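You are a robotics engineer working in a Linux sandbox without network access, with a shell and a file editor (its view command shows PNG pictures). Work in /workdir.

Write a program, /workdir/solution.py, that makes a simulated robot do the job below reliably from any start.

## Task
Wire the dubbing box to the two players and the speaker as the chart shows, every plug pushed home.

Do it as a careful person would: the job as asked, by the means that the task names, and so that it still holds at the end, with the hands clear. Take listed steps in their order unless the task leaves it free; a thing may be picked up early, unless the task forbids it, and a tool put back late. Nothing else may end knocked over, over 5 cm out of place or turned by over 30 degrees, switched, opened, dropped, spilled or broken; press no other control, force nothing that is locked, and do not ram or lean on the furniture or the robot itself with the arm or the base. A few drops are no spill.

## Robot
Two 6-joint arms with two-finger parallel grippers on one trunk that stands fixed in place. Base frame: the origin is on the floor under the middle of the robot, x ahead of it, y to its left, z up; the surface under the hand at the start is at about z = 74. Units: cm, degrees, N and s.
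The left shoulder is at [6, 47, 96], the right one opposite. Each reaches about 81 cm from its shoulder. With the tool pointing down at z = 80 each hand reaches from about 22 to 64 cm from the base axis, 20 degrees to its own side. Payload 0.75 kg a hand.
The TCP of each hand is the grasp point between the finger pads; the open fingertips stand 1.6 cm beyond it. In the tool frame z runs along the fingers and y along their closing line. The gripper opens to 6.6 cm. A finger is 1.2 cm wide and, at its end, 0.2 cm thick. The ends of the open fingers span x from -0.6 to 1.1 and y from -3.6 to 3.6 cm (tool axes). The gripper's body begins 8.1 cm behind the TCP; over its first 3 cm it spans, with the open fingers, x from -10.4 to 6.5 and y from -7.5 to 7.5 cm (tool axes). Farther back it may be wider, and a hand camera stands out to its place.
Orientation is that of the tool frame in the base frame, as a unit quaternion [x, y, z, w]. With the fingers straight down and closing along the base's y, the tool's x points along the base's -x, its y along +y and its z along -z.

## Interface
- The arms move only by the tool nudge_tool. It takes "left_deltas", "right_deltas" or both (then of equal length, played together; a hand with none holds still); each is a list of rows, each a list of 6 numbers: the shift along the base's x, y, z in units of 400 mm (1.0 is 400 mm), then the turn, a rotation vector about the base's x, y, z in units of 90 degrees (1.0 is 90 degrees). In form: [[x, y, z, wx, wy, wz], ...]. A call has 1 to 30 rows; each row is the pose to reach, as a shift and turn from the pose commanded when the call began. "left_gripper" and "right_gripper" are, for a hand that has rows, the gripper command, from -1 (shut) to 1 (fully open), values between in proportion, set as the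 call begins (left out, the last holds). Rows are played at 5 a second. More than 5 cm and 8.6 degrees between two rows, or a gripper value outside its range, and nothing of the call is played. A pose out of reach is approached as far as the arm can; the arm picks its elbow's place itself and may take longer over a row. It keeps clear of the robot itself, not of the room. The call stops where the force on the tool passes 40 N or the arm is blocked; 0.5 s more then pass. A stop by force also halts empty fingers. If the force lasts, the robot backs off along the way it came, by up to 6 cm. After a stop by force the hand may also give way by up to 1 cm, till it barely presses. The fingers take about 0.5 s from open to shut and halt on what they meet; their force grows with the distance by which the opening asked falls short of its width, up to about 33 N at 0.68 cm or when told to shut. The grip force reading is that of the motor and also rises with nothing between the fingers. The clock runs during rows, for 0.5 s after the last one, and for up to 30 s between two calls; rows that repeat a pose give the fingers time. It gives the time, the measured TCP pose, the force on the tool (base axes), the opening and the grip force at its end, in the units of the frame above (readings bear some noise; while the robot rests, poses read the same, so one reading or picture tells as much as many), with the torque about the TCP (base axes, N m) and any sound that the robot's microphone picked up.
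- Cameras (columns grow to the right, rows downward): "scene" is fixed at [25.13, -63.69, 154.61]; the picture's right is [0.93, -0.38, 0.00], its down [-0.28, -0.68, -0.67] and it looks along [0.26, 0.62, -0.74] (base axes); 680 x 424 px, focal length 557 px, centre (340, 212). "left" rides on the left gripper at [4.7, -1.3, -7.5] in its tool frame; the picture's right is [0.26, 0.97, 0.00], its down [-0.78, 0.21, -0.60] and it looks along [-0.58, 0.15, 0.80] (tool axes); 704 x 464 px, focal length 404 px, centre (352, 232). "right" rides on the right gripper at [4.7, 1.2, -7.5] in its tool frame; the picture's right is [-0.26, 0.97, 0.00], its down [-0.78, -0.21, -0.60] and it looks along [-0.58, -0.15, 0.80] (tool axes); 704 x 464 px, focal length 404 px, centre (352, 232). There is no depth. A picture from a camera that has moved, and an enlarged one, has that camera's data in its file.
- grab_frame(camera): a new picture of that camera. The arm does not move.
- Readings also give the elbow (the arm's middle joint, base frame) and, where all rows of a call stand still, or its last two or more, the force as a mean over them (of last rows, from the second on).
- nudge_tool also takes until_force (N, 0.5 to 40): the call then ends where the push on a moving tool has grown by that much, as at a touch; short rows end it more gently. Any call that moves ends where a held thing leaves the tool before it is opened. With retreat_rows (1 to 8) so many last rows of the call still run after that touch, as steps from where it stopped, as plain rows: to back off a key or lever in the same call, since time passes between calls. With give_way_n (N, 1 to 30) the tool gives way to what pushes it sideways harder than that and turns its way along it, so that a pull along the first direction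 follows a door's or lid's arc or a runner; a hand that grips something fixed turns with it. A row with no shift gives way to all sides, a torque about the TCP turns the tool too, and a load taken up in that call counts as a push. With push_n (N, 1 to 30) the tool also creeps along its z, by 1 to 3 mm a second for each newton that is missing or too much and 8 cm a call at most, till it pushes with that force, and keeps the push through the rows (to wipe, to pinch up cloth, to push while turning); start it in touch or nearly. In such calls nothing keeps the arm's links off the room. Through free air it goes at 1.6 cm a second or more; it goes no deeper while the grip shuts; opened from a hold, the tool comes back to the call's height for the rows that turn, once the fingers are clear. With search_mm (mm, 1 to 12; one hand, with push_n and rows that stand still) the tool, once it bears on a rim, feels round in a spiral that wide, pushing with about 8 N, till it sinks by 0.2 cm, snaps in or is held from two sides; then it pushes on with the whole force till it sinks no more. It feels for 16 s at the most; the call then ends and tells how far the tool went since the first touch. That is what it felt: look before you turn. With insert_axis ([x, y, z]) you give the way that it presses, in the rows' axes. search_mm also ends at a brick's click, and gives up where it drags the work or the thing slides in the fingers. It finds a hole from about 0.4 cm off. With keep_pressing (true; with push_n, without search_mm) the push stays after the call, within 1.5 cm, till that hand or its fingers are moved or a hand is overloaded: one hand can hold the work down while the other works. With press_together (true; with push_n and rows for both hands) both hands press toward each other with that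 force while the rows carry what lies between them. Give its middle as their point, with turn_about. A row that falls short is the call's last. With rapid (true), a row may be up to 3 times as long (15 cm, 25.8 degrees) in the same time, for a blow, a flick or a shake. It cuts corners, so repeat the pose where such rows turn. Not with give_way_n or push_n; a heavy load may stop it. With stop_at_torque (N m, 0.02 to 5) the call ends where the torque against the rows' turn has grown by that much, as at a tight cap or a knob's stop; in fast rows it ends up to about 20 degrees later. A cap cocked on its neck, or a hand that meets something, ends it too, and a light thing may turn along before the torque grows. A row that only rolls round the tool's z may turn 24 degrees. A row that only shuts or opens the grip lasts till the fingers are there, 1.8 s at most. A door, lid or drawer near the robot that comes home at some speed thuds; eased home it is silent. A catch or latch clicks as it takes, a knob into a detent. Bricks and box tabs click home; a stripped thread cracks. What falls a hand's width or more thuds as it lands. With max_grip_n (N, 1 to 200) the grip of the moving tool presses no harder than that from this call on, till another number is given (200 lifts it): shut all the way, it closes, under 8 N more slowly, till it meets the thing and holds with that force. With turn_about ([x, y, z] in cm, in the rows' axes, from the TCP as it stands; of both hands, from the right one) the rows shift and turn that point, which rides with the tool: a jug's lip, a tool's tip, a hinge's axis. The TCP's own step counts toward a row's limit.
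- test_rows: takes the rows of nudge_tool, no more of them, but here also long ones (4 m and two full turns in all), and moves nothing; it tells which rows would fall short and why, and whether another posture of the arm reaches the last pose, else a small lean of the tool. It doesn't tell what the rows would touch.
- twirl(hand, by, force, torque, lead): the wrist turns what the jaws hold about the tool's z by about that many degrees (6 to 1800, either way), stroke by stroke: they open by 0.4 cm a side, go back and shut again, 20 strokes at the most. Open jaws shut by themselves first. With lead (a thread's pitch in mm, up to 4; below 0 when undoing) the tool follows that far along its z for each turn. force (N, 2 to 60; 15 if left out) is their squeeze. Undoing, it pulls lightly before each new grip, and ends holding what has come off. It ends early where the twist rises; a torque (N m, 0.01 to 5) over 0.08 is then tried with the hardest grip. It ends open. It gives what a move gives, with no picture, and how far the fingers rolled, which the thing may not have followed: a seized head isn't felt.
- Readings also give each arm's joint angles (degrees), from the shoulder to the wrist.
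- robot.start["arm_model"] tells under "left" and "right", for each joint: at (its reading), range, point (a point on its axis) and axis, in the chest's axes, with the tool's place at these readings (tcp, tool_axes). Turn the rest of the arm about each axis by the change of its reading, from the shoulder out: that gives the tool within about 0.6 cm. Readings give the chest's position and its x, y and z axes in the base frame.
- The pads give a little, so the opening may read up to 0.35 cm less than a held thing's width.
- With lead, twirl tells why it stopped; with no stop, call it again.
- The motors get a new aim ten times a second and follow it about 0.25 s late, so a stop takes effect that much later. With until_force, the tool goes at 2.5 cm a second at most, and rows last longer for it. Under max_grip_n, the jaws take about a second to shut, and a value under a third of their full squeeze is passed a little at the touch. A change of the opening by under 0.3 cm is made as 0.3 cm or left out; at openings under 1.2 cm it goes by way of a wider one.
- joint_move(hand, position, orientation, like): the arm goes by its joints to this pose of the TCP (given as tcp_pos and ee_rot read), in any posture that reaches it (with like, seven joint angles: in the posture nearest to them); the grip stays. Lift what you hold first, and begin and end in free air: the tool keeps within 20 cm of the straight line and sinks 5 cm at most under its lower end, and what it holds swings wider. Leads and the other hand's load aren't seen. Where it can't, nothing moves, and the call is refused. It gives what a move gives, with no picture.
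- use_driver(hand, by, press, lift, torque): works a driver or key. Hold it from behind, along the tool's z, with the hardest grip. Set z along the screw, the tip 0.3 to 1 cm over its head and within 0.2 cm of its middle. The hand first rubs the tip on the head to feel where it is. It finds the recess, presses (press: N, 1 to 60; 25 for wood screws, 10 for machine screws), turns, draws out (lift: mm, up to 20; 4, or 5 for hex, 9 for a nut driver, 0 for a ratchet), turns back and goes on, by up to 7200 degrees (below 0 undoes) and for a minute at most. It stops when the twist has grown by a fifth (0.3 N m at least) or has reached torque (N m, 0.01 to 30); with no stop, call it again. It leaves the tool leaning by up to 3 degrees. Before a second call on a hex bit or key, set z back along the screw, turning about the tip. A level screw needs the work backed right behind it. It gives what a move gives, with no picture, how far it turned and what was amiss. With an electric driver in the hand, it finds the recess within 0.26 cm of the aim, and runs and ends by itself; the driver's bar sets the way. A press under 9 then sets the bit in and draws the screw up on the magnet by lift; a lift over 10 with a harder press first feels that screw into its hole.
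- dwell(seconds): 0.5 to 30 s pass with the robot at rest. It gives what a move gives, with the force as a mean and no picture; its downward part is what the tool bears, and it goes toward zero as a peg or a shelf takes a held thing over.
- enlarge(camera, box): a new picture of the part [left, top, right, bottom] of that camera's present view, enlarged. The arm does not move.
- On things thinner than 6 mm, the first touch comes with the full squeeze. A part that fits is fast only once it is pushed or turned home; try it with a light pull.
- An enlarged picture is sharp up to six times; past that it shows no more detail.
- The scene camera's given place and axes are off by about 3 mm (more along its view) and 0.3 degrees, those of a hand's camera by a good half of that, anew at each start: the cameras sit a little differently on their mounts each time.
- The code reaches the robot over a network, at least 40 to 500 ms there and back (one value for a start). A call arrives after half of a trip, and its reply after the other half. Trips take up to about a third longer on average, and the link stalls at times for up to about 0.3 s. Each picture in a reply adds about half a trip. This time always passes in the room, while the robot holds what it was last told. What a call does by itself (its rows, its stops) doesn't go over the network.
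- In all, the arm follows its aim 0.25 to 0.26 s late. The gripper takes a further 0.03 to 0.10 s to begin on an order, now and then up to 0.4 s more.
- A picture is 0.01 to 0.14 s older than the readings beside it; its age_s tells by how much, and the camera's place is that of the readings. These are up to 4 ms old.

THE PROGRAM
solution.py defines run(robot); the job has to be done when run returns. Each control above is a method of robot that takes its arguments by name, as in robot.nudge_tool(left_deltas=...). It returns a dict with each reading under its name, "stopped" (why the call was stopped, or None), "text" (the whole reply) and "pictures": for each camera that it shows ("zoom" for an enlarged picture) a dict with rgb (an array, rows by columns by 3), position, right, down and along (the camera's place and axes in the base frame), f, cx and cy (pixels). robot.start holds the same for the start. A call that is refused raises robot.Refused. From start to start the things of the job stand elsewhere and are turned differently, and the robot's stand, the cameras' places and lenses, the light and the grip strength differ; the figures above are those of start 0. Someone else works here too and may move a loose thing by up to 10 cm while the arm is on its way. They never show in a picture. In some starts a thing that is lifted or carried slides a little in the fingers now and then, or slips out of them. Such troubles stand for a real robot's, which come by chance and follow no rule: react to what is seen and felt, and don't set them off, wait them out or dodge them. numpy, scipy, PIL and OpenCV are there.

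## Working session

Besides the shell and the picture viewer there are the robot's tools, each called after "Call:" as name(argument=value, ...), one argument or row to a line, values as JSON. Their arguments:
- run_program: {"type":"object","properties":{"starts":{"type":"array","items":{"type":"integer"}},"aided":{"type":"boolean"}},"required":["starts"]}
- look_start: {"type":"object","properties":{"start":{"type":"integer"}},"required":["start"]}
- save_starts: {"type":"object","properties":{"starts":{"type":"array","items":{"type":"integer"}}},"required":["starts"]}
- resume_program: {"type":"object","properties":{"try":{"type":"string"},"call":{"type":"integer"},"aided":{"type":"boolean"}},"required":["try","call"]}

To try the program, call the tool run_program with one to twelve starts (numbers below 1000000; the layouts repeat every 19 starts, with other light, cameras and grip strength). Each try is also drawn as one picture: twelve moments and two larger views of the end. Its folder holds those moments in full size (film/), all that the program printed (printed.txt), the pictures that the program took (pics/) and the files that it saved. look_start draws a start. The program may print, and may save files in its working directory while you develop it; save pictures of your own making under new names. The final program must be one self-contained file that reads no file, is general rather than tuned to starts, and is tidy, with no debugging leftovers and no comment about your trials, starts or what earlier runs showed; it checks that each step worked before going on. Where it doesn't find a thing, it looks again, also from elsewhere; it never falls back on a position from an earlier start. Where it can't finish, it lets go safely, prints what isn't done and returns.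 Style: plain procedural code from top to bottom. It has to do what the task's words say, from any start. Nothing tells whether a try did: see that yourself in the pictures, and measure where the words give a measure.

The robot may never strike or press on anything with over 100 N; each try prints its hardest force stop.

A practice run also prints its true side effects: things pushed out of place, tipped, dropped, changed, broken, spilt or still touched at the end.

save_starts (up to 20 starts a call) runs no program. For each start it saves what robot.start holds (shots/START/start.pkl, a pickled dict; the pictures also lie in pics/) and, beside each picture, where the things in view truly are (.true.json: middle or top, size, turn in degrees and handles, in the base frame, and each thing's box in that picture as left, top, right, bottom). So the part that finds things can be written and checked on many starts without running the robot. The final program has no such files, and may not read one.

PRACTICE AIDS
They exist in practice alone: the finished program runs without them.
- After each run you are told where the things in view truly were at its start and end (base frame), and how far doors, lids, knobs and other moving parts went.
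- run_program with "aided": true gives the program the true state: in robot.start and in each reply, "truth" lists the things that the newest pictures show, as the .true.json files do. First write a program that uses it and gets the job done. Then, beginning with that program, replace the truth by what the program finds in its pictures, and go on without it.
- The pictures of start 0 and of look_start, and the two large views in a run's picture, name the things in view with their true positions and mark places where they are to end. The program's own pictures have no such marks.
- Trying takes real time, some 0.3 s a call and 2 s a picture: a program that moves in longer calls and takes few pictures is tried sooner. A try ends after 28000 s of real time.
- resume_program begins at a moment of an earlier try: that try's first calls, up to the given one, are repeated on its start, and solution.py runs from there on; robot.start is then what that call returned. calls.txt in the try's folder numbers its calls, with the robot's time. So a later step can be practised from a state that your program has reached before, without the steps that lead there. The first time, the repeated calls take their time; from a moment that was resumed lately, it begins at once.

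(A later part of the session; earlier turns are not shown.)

```bash
cd /workdir && cat src/p1_arm.py src/p2_sockets.py
```

```text
from itertools import product

import cv2
import numpy as np
from scipy import ndimage
from scipy.optimize import least_squares
from scipy.spatial.transform import Rotation

HANDS = ("left", "right")
SIDE = {"left": 1, "right": -1}
UP = np.array([0.0, 0.0, 1.0])

# The arm: lengths in cm, joint limits in the angles that forward() takes.
UPPER_ARM, FOREARM, HAND_LENGTH = 30.58, 30.0, 19.97
JOINT_LOW = np.radians([-120, -80, 29, -125, 14, -168])
JOINT_HIGH = np.radians([120, 79, 155, 125, 117, 168])
FULL_OPENING = 6.6
STIFFNESS = 100 * np.degrees([2.4, 2.6, 4.0, 0.4, 1.2, 0.4])    # N cm for each radian


# ---------------------------------------------------------------- geometry

def unit(v):
    v = np.asarray(v, float)
    return v / np.linalg.norm(v, axis=-1, keepdims=True)


def turn_matrix(vector):
    return Rotation.from_rotvec(vector).as_matrix()


def turn_vector(matrix):
    return Rotation.from_matrix(matrix).as_rotvec()


def about(axis, angle):
    """Rotation matrices about the x (0), y (1) or z (2) axis."""
    angle = np.asarray(angle, float)
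    i, j = (axis + 1) % 3, (axis + 2) % 3
    m = np.zeros(angle.shape + (3, 3))
    m[..., axis, axis] = 1
    m[..., i, i] = m[..., j, j] = np.cos(angle)
    m[..., j, i] = np.sin(angle)
    m[..., i, j] = -np.sin(angle)
    return m


def wrap(angle):
    return (angle + np.pi) % (2 * np.pi) - np.pi


def level(heading):
    return np.stack([np.cos(heading), np.sin(heading), np.zeros_like(heading)], -1)


def bearing(direction):
    return np.arctan2(direction[1], direction[0])


def tool_frame(heading, lean, roll=0.0):
    """Tool axes over a level line: the fingers lean forward along it and are rolled about it."""
    return about(2, heading) @ about(0, roll) @ about(1, np.pi - lean)


def forward(arm, q):
    """TCP and tool axes for joint angles (any number of postures at once)."""
    upper = about(2, q[..., 0]) @ about(1, q[..., 1])
    fore = upper @ about(1, q[..., 2])
    tool = fore @ about(2, q[..., 3]) @ about(1, q[..., 4]) @ about(2, q[..., 5])
    reach = UPPER_ARM * upper[..., 2] + FOREARM * fore[..., 2] + HAND_LENGTH * tool[..., 2]
    return arm["shoulder"] + reach, tool


def inverse(arm, p, axes, near=None):
    """Joint angles for a tool pose; out of reach, those of the stretched arm."""
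    wrist = p - HAND_LENGTH * axes[:, 2] - arm["shoulder"]
    out = np.hypot(wrist[0], wrist[1])
    span = np.clip(np.hypot(out, wrist[2]), 1.0, UPPER_ARM + FOREARM - 1e-6)
    swing = np.arctan2(wrist[1], wrist[0])
    lift = np.arctan2(out, wrist[2]) - np.arccos((UPPER_ARM**2 + span**2 - FOREARM**2) / (2 * UPPER_ARM * span))
    bend = np.arccos((span**2 - UPPER_ARM**2 - FOREARM**2) / (2 * UPPER_ARM * FOREARM))
    m = (about(2, swing) @ about(1, lift + bend)).T @ axes
    q = np.array([swing, lift, bend, np.arctan2(m[1, 2], m[0, 2]),
                  np.arccos(np.clip(m[2, 2], -1, 1)), np.arctan2(m[2, 1], -m[2, 0])])
    if near is not None:
        flipped = np.r_[q[:3], wrap(q[3] + np.pi), -q[4], wrap(q[5] + np.pi)]
        if np.abs(flipped - near).sum() < np.abs(q - near).sum():
            return flipped
    return q


def jacobian(arm, q, point=(0, 0, 0)):
    """Shift (cm) and turn of a point of the tool for each radian of each joint."""
    p, axes = forward(arm, q + 1e-5 * np.vstack([np.zeros(6), np.eye(6)]))
    p = p + axes @ np.asarray(point, float)
    return np.hstack([p[1:] - p[0], turn_vector(axes[1:] @ axes[0].T)]).T / 1e-5


# ---------------------------------------------------------------- arms and cameras

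def camera_axes(picture):
    axes = np.stack([picture["right"], picture["down"], picture["along"]], 1)
    return Rotation.from_matrix(axes).as_matrix()


def new_arm(robot, hand):
    """All that is known about one arm. Its joint and camera errors are measured later."""
    model, picture = robot.start["arm_model"][hand], robot.start["pictures"][hand]
    chest = np.array(robot.start["chest position"])
    tool = Rotation.from_matrix(np.array(model["tool_axes"]).T).as_matrix()
    arm = {"robot": robot, "hand": hand, "side": SIDE[hand], "shoulder": chest + model["point"][1],
           "eye": tool.T @ (picture["position"] - chest - model["tcp"]),
           "eye_axes": tool.T @ camera_axes(picture), "error": np.zeros(12),
           "f": picture["f"], "size": np.array(picture["rgb"].shape[1::-1]),
           "load": np.zeros(6), "held": None, "parked": False}
    take_readings(arm, robot.start)
    arm["aim"] = arm["read"]
    return arm


def take_readings(arm, reply):
    hand = arm["hand"]
    read = np.array(reply[hand + "_joint angles"])[[0, 1, 3, 4, 5, 6]]
    rough = np.radians(read * [-arm["side"], 1, 1, -arm["side"], 1, -arm["side"]])
    axes = Rotation.from_quat(reply[hand + "_ee_rot"]).as_matrix()
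    arm["read"] = inverse(arm, np.array(reply[hand + "_tcp_pos"]), axes, rough)
    arm["force"] = np.array(reply.get(hand + "_mean force", reply[hand + "_force"]))
    arm["torque"] = np.array(reply[hand + "_torque"])
    arm["opening"] = reply[hand + "_opening"]
    arm["stopped"] = reply["stopped"]
    arm["told"] = reply["text"]


def joints(arm):
    return arm["read"] + arm["error"][:6]


def tool_pose(arm):
    return forward(arm, joints(arm))


def eye_pose(arm, read, error):
    """Where the hand's camera truly is at these joint readings."""
    p, axes = forward(arm, read + error[:6])
    return p + axes @ (arm["eye"] + error[6:9]), axes @ turn_matrix(error[9:]) @ arm["eye_axes"]


def place_view(view):
    arm = view["arm"]
    view["at"], view["axes"] = eye_pose(arm, view["read"], arm["error"])
    view["tool"] = forward(arm, view["read"] + arm["error"][:6])
    return view


def make_view(arm, picture):
    axes = camera_axes(picture) @ arm["eye_axes"].T
    read = inverse(arm, picture["position"] - axes @ arm["eye"], axes, arm["read"])
    return place_view({"arm": arm, "read": read, "rgb": picture["rgb"], "f": picture["f"], "opening": arm["opening"],
                       "centre": np.array([picture["cx"], picture["cy"]]) - 0.5})


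def look(arm):
    return make_view(arm, arm["robot"].grab_frame(camera=arm["hand"])["pictures"][arm["hand"]])


def look_enlarged(arm, spot, times):
    """An enlarged picture of what lies round a spot."""
    at, axes = eye_pose(arm, arm["read"], arm["error"])
    half = arm["size"] / (2 * times)
    pixel = project({"at": at, "axes": axes, "f": arm["f"], "centre": arm["size"] / 2}, spot)
    pixel = np.clip(pixel, half, arm["size"] - half)
    box = [int(round(edge)) for edge in np.r_[pixel - half, pixel + half]]
    return make_view(arm, arm["robot"].enlarge(camera=arm["hand"], box=box)["pictures"]["zoom"])


def project(view, points):
    local = (np.asarray(points) - view["at"]) @ view["axes"]
    return view["centre"] + view["f"] * local[..., :2] / np.maximum(local[..., 2:], 0.05)


def sample(image, pixels):
    """The image's values at fractional pixels; zero outside it."""
    flat = np.clip(pixels, -9, 9999).reshape(pixels.shape[0], -1, 2).astype(np.float32)
    return cv2.remap(image, flat, None, cv2.INTER_LINEAR).reshape(pixels.shape[:-1] + image.shape[2:])


# ---------------------------------------------------------------- moving

def play(arm, q):
    """By how much friction holds each joint back; it grows with the arm's reach."""
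    out = np.linalg.norm((forward(arm, q)[0] - arm["shoulder"])[:2])
    return np.radians([0.26, 0.35 + 0.0092 * out, 0.15 + 0.004 * out, 0.08, 0.06, 0.2])


def drive(arm, aims, opening=None, touching=False, **options):
    """Send the motors' aim through these joint angles, and keep track of how far the joints trail it."""
    hand, before = arm["hand"], arm["read"]
    p, axes = forward(arm, np.vstack([arm["aim"], aims]))
    rows = np.hstack([(p[1:] - p[0]) / 40, turn_vector(axes[1:] @ axes[0].T) / (np.pi / 2)])
    options[hand + "_deltas"] = rows.round(7).tolist()
    if opening is not None:
        options[hand + "_gripper"] = float(np.clip(2 * opening / FULL_OPENING - 1, -1, 1))
    try:
        take_readings(arm, arm["robot"].nudge_tool(**options))
    except arm["robot"].Refused:
        D("   !! REFUSED", traceback.format_exc()[-300:])  #DBG
        return False
    moved, lag = arm["read"] - before, aims[-1] - arm["read"]
    notes = [l for l in arm["told"].split("\n") if not l.startswith(("left", "right", "chest", "clock", "stops so"))]  #DBG
    if notes: D("   !!", hand, notes, tool_pose(arm)[0])  #DBG
    if arm["stopped"]:
        lag = arm["load"] = np.zeros(6)
    elif not touching:
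        sliding, slack = np.clip(moved / np.radians(0.15), -1, 1) ** 3, play(arm, arm["read"])
        expected = sliding * slack + (1 - np.abs(sliding)) * np.clip(lag, -slack, slack)
        trust = 0.6 - 0.25 * np.abs(sliding) + np.abs(moved).max() / np.radians(40)
        lag += np.minimum(trust, 1) * (expected - lag)
    arm["aim"] = arm["read"] + lag
    return not arm["stopped"]


def grip(arm, opening, **options):
    return drive(arm, [arm["aim"]] * 2, opening, touching=True, **options)


def follow(arm, postures, load=None, **options):
    """Move through true postures, the first being the present one, leading each joint by its friction.

    load is the further lead that makes the tool press on something; it changes evenly along the way."""
    lead = np.clip((arm["aim"] - arm["load"] - arm["read"]) / play(arm, postures[0]), -1, 1)
    loads = np.linspace(arm["load"], np.zeros(6) if load is None else load, len(postures))
    aims = [arm["aim"]]
    for before, q, pressing in zip(postures, postures[1:], loads[1:]):
        lead = np.clip(lead + (q - before) / np.radians(0.025), -1, 1)
        if len(aims) == 1:
            aims.append(arm["read"] + lead * play(arm, before) + loads[0])
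        aim = q - arm["error"][:6] + lead * play(arm, q) + pressing
        p, axes = forward(arm, np.array([aims[-1], aim]))
        length = max(np.linalg.norm(p[1] - p[0]) / 4.7, np.linalg.norm(turn_vector(axes[1] @ axes[0].T)) / 0.14)
        aims += list(np.linspace(aims[-1], aim, int(length) + 2)[1:])
    aims, arm["load"] = aims[1:] + aims[-1:], loads[-1]
    return all(drive(arm, aims[first:first + 30], touching=load is not None or first + 30 < len(aims), **options)
               for first in range(0, len(aims), 30))


def move(arm, *poses, step=2.0, **options):
    """Move the tool along straight lines through the poses."""
    postures = [joints(arm)]
    p, axes = tool_pose(arm)
    for goal, goal_axes in poses:
        shift, turn = goal - p, turn_vector(goal_axes @ axes.T)
        count = int(max(np.linalg.norm(shift) / step, np.linalg.norm(turn) / np.radians(6))) + 1
        for part in np.arange(1, count + 1) / count:
            postures.append(inverse(arm, p + part * shift, turn_matrix(part * turn) @ axes, postures[-1]))
        p, axes = goal, goal_axes
    return follow(arm, postures, **options)


def shift_tool(arm, shift, **options):
    p, axes = tool_pose(arm)
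    return move(arm, (p + shift, axes), **options)


def lead_for(arm, point, force):
    """How far the motors' aim must lead the joints for a point of the tool to press with this force."""
    return force @ jacobian(arm, joints(arm), point)[:3] / STIFFNESS

# ---------------------------------------------------------------- sockets and calibration

# The sockets from left to right: name, unit, place on its panel (cm to the left), light or dark collar.
SOCKETS = [("speaker INPUT", 0, 0.0, 1), ("tape LEFT", 1, 2.25, -1), ("tape RIGHT", 1, -2.25, -1)]
SOCKETS += [("port %d" % (k + 1), 2, 10.0 - 4 * k, 1) for k in range(6)]
SOCKETS += [("video VIDEO", 3, 4.5, 1), ("video LEFT", 3, 0.0, 1), ("video RIGHT", 3, -4.5, 1)]
SOCKET_NAME = [s[0] for s in SOCKETS]
SOCKET_UNIT, SOCKET_PLACE, SOCKET_SHADE = (np.array([s[k] for s in SOCKETS]) for k in (1, 2, 3))
UNIT_PLACE = np.array([38.0, 20.3, 0.0, -24.5])     # roughly, when the units stand side by side
UNIT_LEFT = np.array([6.5, 13.3, 13.5, 9.6])        # the panels' ends, from the middle of their sockets
UNIT_RIGHT = np.array([-3.5, -5.8, -13.5, -20.4])
UNIT_HEIGHT = np.array([17.0, 11.0, 9.0, 10.5])
COLLAR_RADIUS = 0.85
SOCKET_HEIGHT = 4.0
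ERROR_SPREAD = np.r_[np.radians([1.2, 0.8, 0.8, 3.5, 2.0, 2.0]), [0.15] * 3, np.radians([0.2] * 3)]
SPOKES = np.stack([np.cos(np.arange(36) * np.pi / 18), np.sin(np.arange(36) * np.pi / 18)], 1)


def fit_ellipse(points):
    """Middle, half axes (as columns) and relative roughness of the ellipse through the points."""
    middle, size, angle = cv2.fitEllipse(points.astype(np.float32))
    shape = about(2, np.radians(angle))[:2, :2] * np.maximum(np.nan_to_num(size), 0.1) / 2
    radii = np.linalg.norm((points - middle) @ np.linalg.inv(shape).T, axis=1)
    return np.array(middle), shape, radii.std()


def refine_collar(grey, middle, shape, shade):
    """The exact outline of a roughly known collar, or None if it is no collar."""
    steps = np.linspace(0.7, 1.3, 37)
    profile = shade * sample(grey, middle + steps[:, None, None] * (SPOKES @ shape.T))
    inner, outer = np.median(profile[:3]), np.median(profile[-3:])
    contrast = inner - outer
    if contrast < max(10, (0.2 if shade > 0 else 0.38) * max(abs(inner), abs(outer))):
        return None
    drop = np.maximum(profile[:-1] - profile[1:], 0) ** 2 + 1e-9
    edge = (steps[1:] + steps[:-1]) / 2 @ drop / drop.sum(0)
    middle, shape, rough = fit_ellipse(middle + edge[:, None] * (SPOKES @ shape.T))
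    hole, collar = sample(grey, middle + np.array([0.05, 0.65])[:, None, None] * (SPOKES @ shape.T))
    if not rough < 0.025 or collar.std() > 0.15 * contrast:
        return None
    if shade > 0 and collar.mean() - hole.mean() < 0.25 * contrast:
        return None
    return {"pixel": middle, "shape": shape, "shade": shade}


def find_collars(view):
    """The round collars of the empty sockets in a picture, with their places in the camera's frame."""
    grey = cv2.GaussianBlur(view["rgb"].astype(np.float32).mean(2), (0, 0), 0.7)
    found = []
    for threshold in np.geomspace(20, 235, 26):
        for shade in (1, -1):
            mask = (shade * grey > shade * threshold).astype(np.uint8)
            outlines, tree = cv2.findContours(mask, cv2.RETR_CCOMP, cv2.CHAIN_APPROX_NONE)
            for outline, links in zip(outlines, tree[0] if outlines else []):
                if links[3] >= 0 or not 20 <= len(outline) <= 700:
                    continue
                middle, shape, rough = fit_ellipse(outline[:, 0])
                small, large = np.sort(np.linalg.norm(shape, axis=0))
                if small < max(3, 0.3 * large) or not rough * small < 0.35 + 0.024 * small:
                    continue
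                if any(np.linalg.norm(middle - c["pixel"]) < 3 and c["shade"] == shade
                       and 0.7 < large / np.linalg.norm(c["shape"], axis=0).max() < 1.4 for c in found):
                    continue
                collar = refine_collar(grey, middle, shape * (1 + 0.5 / large), shade)
                if collar:
                    found.append(collar)
    for collar in found:
        ray = np.r_[(collar["pixel"] - view["centre"]) / view["f"], 1]
        across = (np.eye(3) - np.outer(unit(ray), unit(ray)))[:, :2] @ collar["shape"] / view["f"]
        collar["local"] = ray * COLLAR_RADIUS / np.linalg.norm(across, 2)
    return found


def name_collars(views, table):
    """Decide which socket each collar in the views is, and return the sockets' rough places.

    A beam search over the views; each guess carries a linear estimate of both arms' joint errors, of the
    row of units (place, slant, stretch, height) and of each unit's own shift and turn."""
    along = UNIT_PLACE[SOCKET_UNIT] + SOCKET_PLACE
    design = np.zeros((len(SOCKETS), 3, 29))
    design[:, :, 12:15] = np.eye(3)
    design[:, 0, 15] = design[:, 1, 16] = along
    for k, owner in enumerate(SOCKET_UNIT):
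        design[k, :2, 17 + 2 * owner:19 + 2 * owner] = np.eye(2)
        design[k, 0, 25 + owner] = SOCKET_PLACE[k]
    mean = np.r_[np.zeros(12), 55, 0, table + SOCKET_HEIGHT, 0, 1, np.zeros(12)]
    spread = np.r_[ERROR_SPREAD[:6], ERROR_SPREAD[:6], 15, 25, 1.5, 0.25, 0.015, [3.5] * 2, [2.0, 1.0] * 3, [0.2] * 4]
    beam = [(0.0, mean, np.diag(spread**2), [])]
    unexplained = 14.0
    for view in views:
        arm, seen = view["arm"], []
        for collar in view["collars"]:
            collar["socket"] = None
            ray = view["axes"] @ collar["local"]
            point = view["at"] + ray
            if abs(point[2] - table - SOCKET_HEIGHT) < 6 and np.linalg.norm(ray) < 52 and 30 < point[0] < 78:
                moved = np.zeros((3, 29))
                first = 6 * HANDS.index(arm["hand"])
                local = (point - view["tool"][0]) @ view["tool"][1]
                moved[:, first:first + 6] = jacobian(arm, view["read"] + arm["error"][:6], local)[:3]
                point = point - moved[:, first:first + 6] @ arm["error"][:6]
                seen.append((collar, point, design - moved, 0.3**2 * np.eye(3) + 0.04**2 * np.outer(ray, ray)))
        for collar, point, model, noise in sorted(seen, key=lambda s: s[0]["local"][2]):
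            grown = []
            for cost, mean, cov, names in beam:
                grown.append((cost + unexplained, mean, cov, names))
                miss = point - model @ mean
                doubt = model @ cov @ model.transpose(0, 2, 1) + noise
                odds = np.einsum("ki,kij,kj->k", miss, np.linalg.inv(doubt), miss)
                width = np.log(np.linalg.det(doubt) / np.linalg.det(noise))
                for k in np.flatnonzero((odds < unexplained) & (SOCKET_SHADE == collar["shade"])):
                    gain = cov @ model[k].T @ np.linalg.inv(doubt[k])
                    grown.append((cost + odds[k] + 0.5 * width[k], mean + gain @ miss[k],
                                  cov - gain @ doubt[k] @ gain.T, names + [(collar, k)]))
            beam = sorted(grown, key=lambda guess: guess[0])[:80]
    for collar, k in beam[0][3]:
        collar["socket"] = k
    return design @ beam[0][1]


def socket_places(units, height):
    """The sockets' places for units given as rows of x, y and the heading into the panel."""
    x, y, heading = units[SOCKET_UNIT].T
    return np.stack([x - SOCKET_PLACE * np.sin(heading), y + SOCKET_PLACE * np.cos(heading),
                     np.full(len(SOCKETS), height)], 1)


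def collar_misfit(eyes, eye_axes, rays, places, headings):
    """Cast the collars' outlines onto their panels: the offset, radius and ovalness of each, over its range."""
    normal = np.stack([np.cos(headings), np.sin(headings), 0 * headings], 1)
    rays = np.einsum("nij,nkj->nki", eye_axes, rays)
    depth = np.einsum("ni,ni->n", places - eyes, normal)[:, None] / np.einsum("nki,ni->nk", rays, normal)
    hits = (eyes - places)[:, None] + rays * depth[..., None]
    flat = np.einsum("nki,ni->nk", hits, np.cross(UP, normal)) + 1j * hits[..., 2]
    middle = flat.mean(1, keepdims=True)
    for _ in range(2):
        radius = np.abs(flat - middle)
        spoke = (flat - middle) / radius
        excess = radius - radius.mean(1, keepdims=True)
        middle = middle + 2 * (excess * spoke).mean(1, keepdims=True)
    oval = 2 * (excess * spoke**2).mean(1)
    parts = [middle[:, 0].real, middle[:, 0].imag, radius.mean(1) - COLLAR_RADIUS, oval.real, oval.imag]
    return np.stack(parts, 1) / np.linalg.norm(places - eyes, axis=1)[:, None]


def outline_rays(view, collar):
    pixels = collar["pixel"] + SPOKES[::3] @ collar["shape"].T
    return np.c_[(pixels - view["centre"]) / view["f"], np.ones(len(pixels))]


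def calibrate(cell):
    """Fit the arms' errors and the units' places to all collars seen so far."""
    arms, views = list(cell["arms"].values()), cell["views"]
    rough = name_collars(views, cell["table"])
    seen = [(view, c) for arm in arms for view in views if view["arm"] is arm
            for c in view["collars"] if c["socket"] is not None]
    if len(seen) < 8:
        return False
    which = np.array([c["socket"] for _, c in seen])
    rays = np.array([outline_rays(view, c) for view, c in seen])
    reads = [np.array([view["read"] for view, _ in seen if view["arm"] is arm]).reshape(-1, 6) for arm in arms]
    heading = np.arctan2(rough[-1, 0] - rough[0, 0], rough[0, 1] - rough[-1, 1])
    units = np.array([np.r_[rough[SOCKET_UNIT == k, :2].mean(0), heading] for k in range(4)])

    def unpack(x):
        return x[:24].reshape(2, 12) * ERROR_SPREAD, units + x[24:36].reshape(4, 3) * [2, 2, 0.15], rough[0, 2] + x[36]

    def misfit(x):
        errors, placed, height = unpack(x)
        eyes, eye_axes = (np.concatenate(part) for part in zip(*map(eye_pose, arms, reads, errors)))
        off = collar_misfit(eyes, eye_axes, rays, socket_places(placed, height)[which], placed[SOCKET_UNIT[which], 2])
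        return np.r_[(off / [6e-4, 6e-4, 1e-3, 4e-4, 4e-4]).ravel(), x]

    first = np.r_[np.ravel([arm["error"] / ERROR_SPREAD for arm in arms]), np.zeros(13)]
    fit = least_squares(misfit, first, loss="soft_l1", f_scale=5, max_nfev=25)
    fit = least_squares(misfit, fit.x, loss="cauchy", f_scale=4, max_nfev=25)
    errors, cell["units"], height = unpack(fit.x)
    cell["table"] = height - SOCKET_HEIGHT
    cell["sockets"] = socket_places(cell["units"], height)
    for arm, error in zip(arms, errors):
        arm["error"] = error
    for view in views:
        place_view(view)
    good = np.abs(fit.fun[:5 * len(seen)].reshape(-1, 5)).max(1) < 5
    cell["sightings"] = np.bincount(which[good], minlength=len(SOCKETS))
    cell["fit"] = (fit.fun[:5 * len(seen)].reshape(-1, 5), good, np.array([np.linalg.norm(c["local"]) for _, c in seen]), which)  #DBG
    return good.mean() > 0.85


def socket_axes(cell, k):
    """A socket's axes: into the panel, to the left, up."""
    return about(2, cell["units"][SOCKET_UNIT[k], 2])


def shift_unit(cell, owner, shift, turn=0.0):
    cell["units"][owner] += [shift[0], shift[1], turn]
    cell["sockets"] = socket_places(cell["units"], cell["table"] + SOCKET_HEIGHT)
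    if np.linalg.norm(shift[:2]) > 0: D("  UNIT", owner, "moved", np.array(shift), np.degrees(turn))  #DBG


def locate_unit(cell, view, owner):
    """Find a unit's empty sockets in a picture, and correct its place by them if it has moved."""
    own, rays = np.flatnonzero(SOCKET_UNIT == owner), {}
    for collar in find_collars(view):
        off = (view["at"] + view["axes"] @ collar["local"] - cell["sockets"][own]) @ socket_axes(cell, own[0])
        off = np.linalg.norm(off / [6.0, 2.0 if len(own) > 1 else 6.0, 1.2], axis=1)
        if off.min() < 1 and collar["shade"] == SOCKET_SHADE[own[0]]:
            rays[own[off.argmin()]] = outline_rays(view, collar)
    which, spread = list(rays), np.array([1.0, 0.5, 0.05])

    def misfit(x):
        units = cell["units"] + x[:3] * spread
        places = socket_places(units, cell["table"] + SOCKET_HEIGHT + 0.25 * x[3])[which]
        off = collar_misfit(view["at"] + 0 * places, np.array([view["axes"]] * len(which)), np.array(list(rays.values())),
                            places, units[SOCKET_UNIT[which], 2])
        return np.r_[(off / [1e-3, 1e-3, 1.5e-3, 8e-4, 8e-4]).ravel(), x]

    if which:
        change = least_squares(misfit, np.zeros(4), loss="soft_l1", f_scale=4).x[:3] * spread
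        if np.linalg.norm(change * [1, 1, 6]) > 0.5:
            shift_unit(cell, owner, change[:2], change[2])
    return which


def clearance(cell, points):
    """How far in front of the nearest panel the points are; negative behind the panels."""
    offset = np.asarray(points)[..., None, :2] - cell["units"][:, :2]
    cos, sin = np.cos(cell["units"][:, 2]), np.sin(cell["units"][:, 2])
    before = -offset[..., 0] * cos - offset[..., 1] * sin
    along = offset[..., 1] * cos - offset[..., 0] * sin
    beside = np.maximum(np.maximum(along - UNIT_LEFT, UNIT_RIGHT - along), 0)
    return np.where(beside > 0, np.hypot(np.maximum(before, 0), beside), before).min(-1)


def measure_collar(view, place, heading, shade, reach=0.8):
    """The exact place of a collar near the given one, and how much of its rim was seen."""
    grey = cv2.GaussianBlur(view["rgb"].astype(np.float32).mean(2), (0, 0), 0.5 + view["f"] / 1200)
    plane, grain = about(2, heading)[:, 1:].T, 0.025
    ticks = np.arange(-round((reach + 1.0) / grain), round((reach + 1.0) / grain) + 1) * grain
    flat = np.stack(np.meshgrid(ticks, ticks), -1)
    patch = cv2.GaussianBlur(shade * np.log(sample(grey, project(view, place + flat @ plane)) + 12), (0, 0), 1.6)
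    slope = np.stack(np.gradient(patch)[::-1], -1)
    slope /= np.linalg.norm(slope, axis=-1, keepdims=True) + 0.015
    middle = slice(len(ticks) // 2 - 40, len(ticks) // 2 + 41)
    radius = np.linalg.norm(flat[middle, middle], axis=-1, keepdims=True) + 1e-9
    ring = np.exp(-((radius - COLLAR_RADIUS) / 0.03) ** 2)
    votes = cv2.matchTemplate(np.float32(slope), np.float32(-flat[middle, middle] / radius * ring / ring.sum()), cv2.TM_CCORR)
    circle = np.r_[ticks[40 + np.array(cv2.minMaxLoc(votes)[3])], COLLAR_RADIUS]
    angles = np.arange(90) * np.pi / 45
    spokes = np.stack([np.cos(angles), np.sin(angles)], 1)
    design = np.c_[spokes, np.ones(len(spokes))]
    steps = np.linspace(-0.12, 0.12, 33)
    for width in (0.06, 0.03, 0.02, 0.015):
        points = place + (circle[:2] + (circle[2] + steps)[:, None, None] * spokes) @ plane
        profile = sample(grey, project(view, points))
        drop = np.maximum(shade * (profile[:-2] - profile[2:]), 0) ** 2 + 1e-9
        off = steps[1:-1] @ drop / drop.sum(0)
        contrast = shade * np.log((profile[:8].mean(0) + 8) / (profile[-8:].mean(0) + 8))
        weight = (contrast > 0.2) / (1 + (off / width) ** 2) ** 2
        circle += np.linalg.solve((design.T * weight) @ design + 0.1 * np.eye(3), (design.T * weight) @ off)
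    seen = np.mean((contrast > 0.2) & (np.abs(off) < 0.02))
    return view["at"] + (place + circle[:2] @ plane - view["at"]) * COLLAR_RADIUS / circle[2], seen
```

```bash
cd /workdir && cat src/p3_room.py src/p4_plugs.py
```

```text
# ---------------------------------------------------------------- finding room to move

# The hand's outline: parts made of rectangular sections (z, least x, most x, half width) in the tool frame.
FINGERS = np.array([[1.6, -0.3, 0.8, 0.25], [0, -0.9, 1.4, 1.1], [-3, -2.1, 2.5, 2.4], [-5.3, -2.8, 3.1, 2.9]])
HAND_PARTS = [[[-7.3, -2.5, 3.2, 7.6], [-9.8, -2.5, 3.2, 7.6]],
              [[-6.6, 4.0, 5.6, 2.6], [-9.0, 4.0, 6.5, 2.6]],
              [[-9.2, -10.4, -10.0, 2.3], [-10.7, -11.1, -6.4, 2.3], [-11.6, -11.5, 2.5, 2.5], [-13.4, -8.0, 3.0, 3.0]],
              [[-15.0, -3.8, 3.8, 3.8], [-23.0, -3.8, 3.8, 3.8]]]
PLATFORM_FRONT, PLATFORM_TOP = 17.3, 83.6           # the slab on which the arms stand
GRIP_POINT = np.array([0.25, 0.0, 1.1])             # where a plug's axis passes between the fingertips
CRUISE_HEIGHT = 8.0


def hand_points(opening):
    points = []
    for part in [FINGERS + [0, 0, 0, opening / 2]] + HAND_PARTS:
        for first, last in zip(part, part[1:]):
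            for z, low, high, half in np.linspace(first, last, 4):
                for y in np.linspace(-half, half, int(half) + 2):
                    points += [(low, y, z), (high, y, z)]
                points += [((low + high) / 2, half, z), ((low + high) / 2, -half, z)]
    return np.array(points)


def outside(*gaps):
    """Distance from a block, given the distances from its faces; negative inside it."""
    gaps = np.array(np.broadcast_arrays(*gaps))
    return np.linalg.norm(np.maximum(gaps, 0), axis=0) + np.minimum(gaps.max(0), 0)


def room_from_robot(arm, points):
    out = np.linalg.norm(points[..., :2] - arm["shoulder"][:2], axis=-1)
    above = points[..., 2] - PLATFORM_TOP
    return np.min([outside(points[..., 0] - PLATFORM_FRONT, above), outside(out - 11, above - 4), out - 8.5], 0)


def room_from_units(cell, points):
    """Distance of points from the units and from the plugs that sit in them."""
    gaps = []
    for owner, (x, y, heading) in enumerate(cell["units"]):
        into, along, up = np.moveaxis((points - [x, y, cell["table"]]) @ about(2, heading), -1, 0)
        beside = np.maximum(along - UNIT_LEFT[owner], UNIT_RIGHT[owner] - along)
        gaps.append(outside(-into, beside, up - UNIT_HEIGHT[owner]))
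        for k in cell["plugged"]:
            if SOCKET_UNIT[k] == owner:
                gaps.append(outside(-into - 3.5, np.hypot(along - SOCKET_PLACE[k], up - SOCKET_HEIGHT) - 0.55))
    return np.min(gaps, 0)


def room(cell, arm, postures, points):
    """The least distance of these points of the tool from anything solid, for each posture."""
    true, read = (p[..., None, :] + points @ np.swapaxes(axes, -1, -2)
                  for p, axes in (forward(arm, postures), forward(arm, postures - arm["error"][:6])))
    return np.min([room_from_units(cell, true), room_from_robot(arm, true), room_from_robot(arm, read)], (0, -1))


def awkwardness(cell, arm, p, axes, points=None, margin=0.4):
    """What speaks against a tool pose: a stretched arm, a straight wrist, little room. Infinite if it can't be had."""
    q = inverse(arm, p, axes)
    if np.any(q < JOINT_LOW) or np.any(q > JOINT_HIGH):
        return np.inf
    cost = np.sum(np.maximum(1 - np.minimum(q - JOINT_LOW, JOINT_HIGH - q) / np.radians([15, 5, 18, 15, 16, 15]), 0) ** 2)
    if points is None:
        return 2 * cost
    spare = room(cell, arm, q, points) - margin
    return 2 * cost + 2 * max(1 - spare / 0.8, 0) ** 2 if spare > 0 else np.inf


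def place_tcp(arm, postures, places):
    """Change the postures' three big joints so that the TCP comes to these places."""
    q = np.array(postures, float)
    for _ in range(8):
        p = forward(arm, q[:, None] + 1e-4 * np.eye(4, 6, -1))[0]
        slopes = (p[:, 1:] - p[:, :1]) / 1e-4
        step = np.linalg.solve(slopes @ slopes.transpose(0, 2, 1) + 4 * np.eye(3), slopes @ (places - p[:, 0])[..., None])
        q[:, :3] += np.clip(step[..., 0], -0.3, 0.3)
        q[:, 2] = np.maximum(q[:, 2], JOINT_LOW[2] - 0.1)
    return q


def route(arm, stops, step):
    """Postures from stop to stop: the TCP goes straight and the wrist's joints turn evenly."""
    path = [stops[0]]
    for first, last in zip(stops, stops[1:]):
        ends = forward(arm, np.array([first, last]))[0]
        count = int(np.ceil(max(np.linalg.norm(ends[1] - ends[0]) / step, np.abs(last - first).max() / 0.125) - 0.02))
        if count:
            path += list(place_tcp(arm, np.linspace(first, last, count + 1), np.linspace(*ends, count + 1))[1:])
    return np.array(path + [stops[-1]] * (len(path) == 1))


def travel(cell, arm, p, axes, opening=None):
    """Bring the tool to a pose by a way that keeps clear of everything, with the other arm out of the way."""
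    for other in cell["arms"].values():
        if other is not arm and not other["parked"] and not park(cell, other):
            return False
    arm["parked"] = False
    return go_round(cell, arm, p, axes, opening)


def go_round(cell, arm, p, axes, opening):
    ends = np.array([joints(arm), inverse(arm, p, axes)])
    places = forward(arm, ends)[0]
    points = hand_points(max(arm["opening"], opening or 0))
    if arm["held"]:
        points = np.vstack([points, arm["held"]["middle"] + PIN_TIP * arm["held"]["axis"]])
    at_ends = np.minimum(room(cell, arm, ends, points), 2.0) - 0.2
    cruise = cell["table"] + CRUISE_HEIGHT * (np.linalg.norm((places[1] - places[0])[:2]) > 7)
    ways = []
    for lift, back in sorted(product((0, 4, 8, 13, 20), (0, 3, 7, 12)), key=lambda way: 1.3 * way[0] + way[1]):
        via = places.copy()
        via[:, 2] = np.maximum(places[:, 2], cruise + lift)
        via[:, 0] += np.clip(middle_line(cell) - places[:, 0], -back, back)
        path = route(arm, [ends[0], *place_tcp(arm, ends, via), ends[1]], 2.5 if arm["held"] else 3.8)
        gone = np.linalg.norm(forward(arm, path)[0][:, None] - places, axis=-1)
        wanted = np.minimum((at_ends + 0.15 * gone).min(1), 2.0)
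        ways.append((np.min(room(cell, arm, path, points) - wanted), path))
        if ways[-1][0] > 0:
            break
    spare, path = max(ways, key=lambda way: way[0])
    if len(ways) > 1: D("   way", len(ways), lift, back, spare)  #DBG
    return spare > -1.5 and follow(arm, path, opening=opening) and np.linalg.norm(tool_pose(arm)[0] - p) < 2.5


def park(cell, arm):
    arm["parked"] = go_round(cell, arm, *parking_pose(arm), None)
    return arm["parked"]


def parking_pose(arm):
    return arm["shoulder"] + [22, -7 * arm["side"], 6], tool_frame(0, 0)


def middle_line(cell):
    """The x half way between the robot's platform and the units."""
    return (PLATFORM_FRONT + cell["units"][2, 0]) / 2


def vantage(cell, arm, spot, distance, heading, lean, opening):
    """The tool pose, as near as may be to the one described, from which the spot shows between the fingers."""
    points, sight = hand_points(opening), unit([0.6, 0, 2.0] - arm["eye"])
    changes = np.array(list(product((0, 25, -25, 50, -50, 90, -90, 135, -135, 180), (0, 12, -12, 24, -24, 36, 48),
                                    (0, 15, -15, 30, -30), (0, 3, 7))))
    costs = np.abs(changes) @ [1 / 40, 1 / 20, 1 / 15, 1 / 5]
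    for k in np.argsort(costs, kind="stable"):
        axes = tool_frame(*np.radians(changes[k, :3]) + [heading, lean, 0])
        eye = spot - (distance + changes[k, 3]) * axes @ sight
        p = eye - axes @ arm["eye"]
        if (axes @ sight)[2] < -0.6 and awkwardness(cell, arm, p, axes, points, 1.0) < 3:
            line = np.linspace(spot, eye, 12)[2:]
            if min(room_from_robot(arm, line).min(), room_from_units(cell, line).min()) > 0.3:
                return costs[k], p, axes
    return np.inf, None, None


# ---------------------------------------------------------------- seeing plugs

HUES = {"red": (3.5, 0.65), "orange": (24, 0.74), "yellow": (47, 0.67), "green": (127, 0.42), "blue": (221, 0.59)}
WARMTH = 6.0    # how much the white lead's cream tint counts, beside its brightness, against the grey table

# A plug along its axis, from its middle (cm): sleeve, body, pin.
SLEEVE_END, BODY_REAR, BODY_FRONT, PIN_TIP = -2.5, -1.5, 1.1, 2.5
BODY_RADIUS, CORD_RADIUS = 0.65, 0.2


def white_balance(views):
    """A camera's colour cast, taken from the grey surfaces that it has seen."""
    pixels = np.concatenate([view["rgb"][:200:4, ::4].reshape(-1, 3) for view in views]).astype(np.float32)
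    pixels = pixels[(pixels.min(1) > 40) & (pixels.min(1) > 0.7 * pixels.max(1))]
    return np.median(pixels / pixels.mean(1, keepdims=True), 0)


def colour_signal(view, colour):
    """How much of a lead's colour each pixel holds, and the pixel's brightness."""
    rgb = cv2.GaussianBlur(view["rgb"].astype(np.float32), (0, 0), 0.9) / view["arm"]["cast"]
    grey = rgb.mean(2)
    if colour == "white":
        red, green, blue = np.moveaxis(np.log(rgb + 6), 2, 0)
        pale = np.clip((0.32 - red + blue) / 0.12, 0, 1) * np.clip(2 - np.abs(green - 0.7 * red - 0.3 * blue) / 0.06, 0, 1)
        return grey * pale * np.exp(WARMTH * np.minimum(red - blue, 0.15)), grey
    pure = cv2.cvtColor(np.float32([[[*HUES[colour], 1]]]), cv2.COLOR_HSV2RGB)[0, 0]
    tint = pure / pure.mean() - 1
    amount = rgb @ (tint / (tint @ tint))
    stray = np.abs(rgb @ (np.cross(tint, unit(np.ones(3))) / (tint @ tint)).astype(np.float32))
    allowed = (0.6 if colour in ("green", "blue") else 0.18) * np.abs(amount) + 2
    return np.maximum(amount, 0) * np.clip(2.5 - 2 * stray / allowed, 0, 1), grey


def table_points(cell, view, pixels, height=0.0):
    """Where the pixels' rays come down to that height above the table."""
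    rays = np.concatenate([(pixels - view["centre"]) / view["f"], np.ones(pixels.shape[:-1] + (1,))], -1) @ view["axes"].T
    return view["at"] + rays * (cell["table"] + height - view["at"][2]) / np.minimum(rays[..., 2:], -0.01)


def in_sight(cell, view, points):
    """Which points of the table a picture shows, with no unit, finger or part of the robot's platform in the way."""
    p, axes = view["tool"]
    pixels, rays = project(view, points), points - view["at"]
    upward = rays / np.minimum(rays[..., 2:], -0.01)
    seen = np.all((pixels > -1) & (pixels < view["arm"]["size"]), -1) & (clearance(cell, points) > 0)
    seen &= (points + upward * (PLATFORM_TOP - points[..., 2:]))[..., 0] > PLATFORM_FRONT - 0.5
    for height in (1.5, 3.5, 6, 9):
        seen &= room_from_units(cell, points + height * upward) > 0
    eye, rays = (view["at"] - p) @ axes, rays @ axes
    for z in np.linspace(-4, 1.8, 14):
        low, high, thickness = (np.interp(z, FINGERS[::-1, 0], sizes) for sizes in FINGERS[::-1, 1:].T)
        x, y, _ = np.moveaxis(eye + rays * (z - eye[2]) / np.maximum(rays[..., 2:], 0.01), -1, 0)
        seen &= outside(low - x, x - high, np.abs(np.abs(y) - (view["opening"] + thickness) / 2) - thickness / 2) > 0.15
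    return seen


def colour_share(cell, view, colour):
    """From 0 to 1, how surely each pixel shows a lead. White is what stands out from the table round it."""
    signal, grey = colour_signal(view, colour)
    if colour != "white":
        return np.clip((signal / (grey + 6) - 0.3) / 0.35, 0, 1)
    step = int(np.clip(0.6 * view["f"] / (view["at"][2] - cell["table"]), 8, 24))
    pixels = np.moveaxis(np.mgrid[step // 2:grey.shape[0]:step, step // 2:grey.shape[1]:step][::-1], 0, -1)
    values = sample(signal, pixels)
    bare = in_sight(cell, view, table_points(cell, view, pixels)) & (values > 0.5 * sample(grey, pixels))
    around = np.lib.stride_tricks.sliding_window_view(np.pad(np.where(bare, values, 999), 5, constant_values=999), (11, 11))
    around = np.sort(around.reshape(bare.shape + (-1,)), -1)
    ground = np.take_along_axis(around, np.sum(around < 999, -1, keepdims=True) // 2, -1)[..., 0]
    return np.clip((signal / (cv2.resize(ground, grey.shape[::-1]) + 2) - 1.15) / 0.2, 0, 1)


def plug_outline(middle, axis, eye):
    """Points on a plug's outline as seen from the eye, with tangents, outward directions and which are in sight."""
    ahead = (eye - middle) @ axis
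    near = eye - middle - ahead * axis
    height = max(np.linalg.norm(near), 1.0)
    near = unit(near)
    side = np.cross(axis, near)
    rows = []
    for sign in (1, -1):
        rows += [(s, BODY_RADIUS, sign * np.arccos(BODY_RADIUS / height), 0, 0) for s in np.linspace(-1.3, 0.85, 12)]
        graze = np.arccos(np.clip((0.42 + 0.15 * (ahead - BODY_REAR)) / height, -0.9, 0.9))
        rows += [(s, 0.42 + 0.15 * (s - BODY_REAR), sign * graze, 0.15, 0) for s in np.linspace(-2.42, -1.7, 5)]
        rows += [(BODY_FRONT, 0.6, sign * (a if ahead < BODY_FRONT else np.pi - a), 0, 1)
                 for a in np.linspace(0.1, 1.1, 6)]
        rows += [(-1.46, 0.62, sign * (a if ahead > BODY_REAR else np.pi - a), 0, -1) for a in (0.9, 1.05, 1.2)]
    s, radius, angle, slope, end = np.array(rows).T[..., None]
    spoke = np.cos(angle) * near + np.sin(angle) * side
    tangents = np.where(end == 0, axis + slope * spoke, np.cross(axis, spoke))
    hidden = (slope > 0) & (s > BODY_REAR - 0.1 - 0.5 * abs(ahead - BODY_REAR) / height)
    return middle + s * axis + radius * spoke, tangents, np.where(end == 0, spoke, end * axis), ~hidden[:, 0]


def outline_edges(view, signal, colour, middle, axis, reach):
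    """Search up to reach cm across the expected outline for the plug's true edge."""
    points, tangents, outward, usable = plug_outline(middle, axis, view["at"])
    pixels = project(view, points)
    normals = unit((project(view, points + 0.01 * tangents) - pixels) @ [[0, 1], [-1, 0]] + 1e-12)
    normals *= np.sign(np.sum(normals * (project(view, points + 0.01 * outward) - pixels), 1, keepdims=True) + 1e-12)
    scale = view["f"] / max((middle - view["at"]) @ view["axes"][:, 2], 1.0)
    half = max(1.5, 0.035 * scale)
    steps = np.arange(-np.ceil(2 * reach * scale) - 2, np.ceil(2 * reach * scale) + 3) / 2
    inside, outside = (sample(signal, pixels[:, None] + (steps + d)[:, None] * normals[:, None]) for d in (-half, half))
    fall = (inside - outside) / (np.percentile(inside, 80, axis=1, keepdims=True) + 6)
    strength = fall if colour == "white" else fall * np.clip(1.4 - outside / (inside + 1e-3), 0, 1)
    best = np.argmax(strength * (1 - 0.3 * (steps / steps[-1]) ** 2), 1)
    peak = fall[np.arange(len(best)), best]
    weight = np.maximum(fall - 0.5 * peak[:, None], 0) * (np.abs(steps - steps[best, None]) < 2 * half) + 1e-9
    found = pixels + (weight @ steps / weight.sum(1))[:, None] * normals
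    usable &= np.all((pixels > 4) & (pixels < np.array(signal.shape[::-1]) - 5), 1)
    if view["opening"] < 1.7:
        x, y, z = ((points - view["tool"][0]) @ view["tool"][1]).T
        covered = (x < 1.0) & ((x > -0.55) | (y * view["arm"]["eye"][1] > 0))
        usable &= ~(covered & (np.abs(y) > view["opening"] / 2 - 0.15) & (z < 3.5))
    return found, normals, usable, peak > (0.12 if colour == "white" else 0.2), scale


def fit_plug(sights, colour, middle, axis, prior, reaches=(0.3, 0.2, 0.12, 0.08)):
    """Fit a plug's pose to its outline in (view, signal) pairs; prior(middle, axis) gives further misfits."""
    for reach in reaches:
        edges = [outline_edges(view, signal, colour, middle, axis, reach) for view, signal in sights]
        across = np.linalg.svd(axis[None])[2][1:]

        def misfit(x):
            moved, turned = middle + x[:3], unit(axis + x[3:] @ across)
            parts = []
            for (view, _), (found, normals, usable, strong, scale) in zip(sights, edges):
                off = np.sum((project(view, plug_outline(moved, turned, view["at"])[0]) - found) * normals, 1)
                parts.append(off[usable & strong] / (0.5 + 0.012 * scale))
            return np.concatenate(parts), np.asarray(prior(moved, turned), float)

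        x = np.zeros(5)
        off, belief = misfit(x)
        start = np.r_[off, belief]
        slopes = np.array([np.concatenate(misfit(1e-4 * e)) - start for e in np.eye(5)]).T / 1e-4
        for width in (8, 4, 2.5, 2, 2):
            now = start + slopes @ x
            weight = np.r_[1 / (1 + (now[:len(off)] / width) ** 2) ** 2, np.ones(len(belief))]
            firmness = (slopes.T * weight) @ slopes + np.diag([4, 4, 4, 10, 10])
            x = -np.linalg.solve(firmness, (slopes.T * weight) @ start)
        off = misfit(x)[0]
        middle, axis = middle + x[:3], unit(axis + x[3:] @ across)
    in_sight = sum(e[2].sum() for e in edges)
    return {"colour": colour, "middle": middle, "axis": axis, "sights": sights,
            "match": np.sum(np.abs(off) < 2.2) / max(in_sight, 25)}


def best_fit(sights, colour, prior, guesses):
    """Fit a plug from one guessed (middle, axis) after another till it fits well."""
    best = {"match": -1}
    for middle, axis in guesses:
        if best["match"] < 0.9:
            plug = fit_plug(sights, colour, middle, axis, prior, (0.4, 0.3, 0.2, 0.12, 0.08, 0.06))
            best = plug if plug["match"] > best["match"] + 0.02 else best
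    return best


def plug_likeness(view, share, middles, axes):
    """Up to 1, how much the lead's colour lies in the shape of a plug, for each of these poses."""
    sight = unit(view["at"] - middles)
    side = unit(np.cross(axes, sight))
    slant = np.abs(np.sum(axes * sight, -1))
    rim = BODY_RADIUS * slant / np.sqrt(1.01 - slant**2)
    marks = [(s, t, 0, 1.0) for s in (-1.25, -0.55, 0.15, 0.85) for t in (-0.45, 0, 0.45)]
    marks += [(-1.9, 0, 0, 1.5), (-2.35, 0, 0, 1.5), (-2.9, 0, 0, 1.5)]
    marks += [(s, t, 0, -0.8) for s in (-1.25, -0.55, 0.15, 0.85) for t in (-0.9, 0.9)]
    marks += [(1.35, t, 1, -1.5) for t in (-0.4, 0.4)] + [(-1.95, t, -0.6, -1.5) for t in (-0.58, 0.58)]
    marks += [(1.35, 0, 1, -0.7), (2.9, 0, 0, -1.0)]
    s, t, extra, weight = np.array(marks).T
    points = middles[:, None] + (s + extra * rim[:, None])[..., None] * axes[:, None] + t[:, None] * side[:, None]
    return (sample(share - 0.5, project(view, points)) + 0.5) @ weight / weight[weight > 0].sum()


def reversed_plug(middle, axis):
    """The pose of a plug that has its body in the same place but points the other way."""
    return middle + (BODY_FRONT + BODY_REAR) * axis, -axis


def fit_lying(cell, sights, colour, middle, axis):
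    """Fit a plug that lies flat on the table or, where that fits badly, one that is propped up."""
    height = cell["table"] + BODY_RADIUS
    flat = fit_plug(sights, colour, middle, axis, lambda m, a: [(m[2] - height) / 0.2, a[2] / 0.06])
    if flat["match"] > 0.85:
        return flat
    propped = fit_plug(sights, colour, flat["middle"], flat["axis"], lambda m, a: [m[2] - height - 0.5, a[2] / 0.3])
    return propped if propped["match"] > flat["match"] + 0.1 and propped["middle"][2] > height else flat


def find_lying(cell, view, colour):
    """The plugs of one colour that lie on the table, or hang low over it, in a picture; the surest first."""
    share, sights = colour_share(cell, view, colour), [(view, colour_signal(view, colour)[0])]
    thick = cv2.distanceTransform(cv2.medianBlur((share > 0.5).astype(np.uint8), 3), cv2.DIST_L2, 5)
    rows, columns = np.nonzero((thick > 2) & (thick >= cv2.dilate(thick, np.ones((5, 5)))))
    spots = table_points(cell, view, np.stack([columns, rows], 1), BODY_RADIUS)
    radius = thick[rows, columns] * ((spots - view["at"]) @ view["axes"][:, 2]) / view["f"]
    likely = (radius > 0.34) & (radius < 1.4) & (unit(spots - view["at"])[:, 2] < -0.55) & in_sight(cell, view, spots)
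    grid = np.meshgrid(np.radians(np.arange(0, 360, 10)), np.linspace(-1, 1.25, 10), [-0.25, 0, 0.25])
    headings, along, aside = (g.ravel() for g in grid)
    shifts = (about(2, headings) @ np.stack([along, aside, 0 * along], 1)[..., None])[..., 0]
    tried, guesses = [], []
    for spot in spots[likely][np.argsort(np.abs(radius[likely] - BODY_RADIUS))]:
        if len(tried) < 60 and all(np.linalg.norm(spot - other) > 0.7 for other in tried):
            tried.append(spot)
            for lift in (0, 1.5, 3):
                middles = spot + lift * (view["at"] - spot) / (view["at"] - spot)[2] + shifts
                scores = plug_likeness(view, share, middles, level(headings)) - 0.025 * lift
                best = np.argmax(scores)
                guesses.append((scores[best], spot + shifts[best], middles[best], level(headings[best])))
    plugs, tried = [], []
    for score, spot, middle, axis in sorted(guesses, key=lambda guess: -guess[0]):
        if score > 0.45 and len(tried) < 8 and all(np.linalg.norm(spot - other) > 1.1 for other in tried):
            tried.append(spot)
            fits = [fit_lying(cell, sights, colour, *pose) for pose in ((middle, axis), reversed_plug(middle, axis))]
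            for fit in fits:
                fit["sureness"] = (fit["match"] + plug_likeness(view, share, fit["middle"][None], fit["axis"][None])[0]) / 2
            plug = max(fits, key=lambda fit: fit["sureness"])
            if plug["sureness"] > 0.6 and all(np.linalg.norm(plug["middle"] - p["middle"]) > 1.1 for p in plugs):
                plugs.append(plug)
    return sorted(plugs, key=lambda plug: -plug["sureness"])


def lead_mask(cell, view):
    """Where a picture shows any of the leads."""
    return np.max([colour_share(cell, view, colour) for colour in [*HUES, "white"]], 0)


def clutter(view, mask, spot, axis, near):
    """How much of the places where the fingertips would come down beside a spot is taken by leads."""
    along, aside = np.meshgrid(np.linspace(-0.5, 0.5, 7), np.outer([1, -1], near + np.linspace(0, 0.5, 4)))
    points = spot + along[..., None] * axis + aside[..., None] * unit(np.cross(axis, view["at"] - spot))
    return sample(mask, project(view, points)).mean()


def trace_cord(cell, view, colour, start, heading):
    """Points along a cord, a centimetre apart, from a start on it as far as the picture shows it."""
    share = cv2.GaussianBlur(colour_share(cell, view, colour), (0, 0), 1.5)
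    kinks, bends = (g.ravel() for g in np.meshgrid(np.linspace(-0.45, 0.45, 19), np.linspace(-0.35, 0.35, 11)))
    turns = kinks[:, None] + bends[:, None] * np.arange(14) / 4
    points = [table_points(cell, view, project(view, start), CORD_RADIUS + 0.1)]
    while len(points) < 45:
        arcs = points[-1] + np.cumsum(level(heading + turns), 1) / 4
        scores = sample(share, project(view, arcs)).mean(1) - 0.3 * np.abs(kinks) - 0.3 * np.abs(bends)
        best = np.argmax(scores)
        if scores[best] < 0.25:
            break
        points.append(arcs[best, 3])
        heading += turns[best, 3]
    return np.array(points)


def seated_middle(cell, k):
    return cell["sockets"][k] - BODY_FRONT * socket_axes(cell, k)[:, 0]


def find_standing(cell, view, k, colour):
    """The plug that stands in a socket, with the gap between its body and the collar."""
    signal, grey = colour_signal(view, colour)
    axes, home = socket_axes(cell, k), seated_middle(cell, k)

    def prior(middle, axis):
        return np.r_[(middle - home)[2] / 0.25, axis @ axes[:, 1:] / [0.15, 0.06]]

    plug = best_fit([(view, signal)], colour, prior, [(home + axes @ [into, aside, 0], axes[:, 0])
                                                      for aside in (0, 0.5, -0.5) for into in (0, -0.6, 0.6, -1.2, 1.3)])
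    gaps = np.arange(-0.3, 1.5, 0.025)
    eye = (view["at"] - plug["middle"]) @ axes
    angles = np.arctan2(eye[2], eye[1]) + np.linspace(-1.4, 1.4, 41)
    spokes = np.stack([np.cos(angles), np.sin(angles)], 1) @ axes[:, 1:].T
    centres = plug["middle"] + (BODY_FRONT + gaps)[:, None, None] * plug["axis"]
    inner, outer = (sample(grey, project(view, centres + (COLLAR_RADIUS + d) * spokes)) for d in (-0.06, 0.06))
    rim = np.tanh(SOCKET_SHADE[k] * np.log((inner + 8) / (outer + 8)) / 0.35).mean(1)
    return dict(plug, gap=gaps[np.argmax(ndimage.gaussian_filter1d(rim, 1.5))], rim=rim.max())


def measure_held(arm):
    """Look at the plug in the fingers and note how it sits there. False if it is not there."""
    held = arm["held"]
    p, axes = tool_pose(arm)
    view = look_enlarged(arm, p + axes @ held["middle"], 1.7)
    p, axes = view["tool"]
    sights = [(view, colour_signal(view, held["colour"])[0])]

    def prior(middle, axis):
        axis = axis @ axes * np.sign(axis @ axes @ held["axis"])
        return np.r_[((middle - p) @ axes - held["middle"] * [1, 0, 1]) / [0.6, 0.2, 0.4],
                     (axis - held["axis"] * [1, 0, 1]) / [0.25, 0.02, 0.25]]

    guesses = [(p + axes @ (held["middle"] + slide * held["axis"]), axes @ about(1, tilt) @ held["axis"])
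               for slide in (0, 0.6, -0.6) for tilt in (0, 0.25, -0.25)]
    best = best_fit(sights, held["colour"], prior, guesses + [reversed_plug(*guesses[0])])
    if best["match"] > 0.5:
        arm["held"] = dict(held, middle=(best["middle"] - p) @ axes, axis=best["axis"] @ axes)
    D("  held", arm["held"]["middle"], "lean", np.degrees(lean_of(arm["held"])), "skew", arm["held"]["axis"][1], "match", best["match"], "open", arm["opening"])  #DBG
    return best["match"] > 0.6
```

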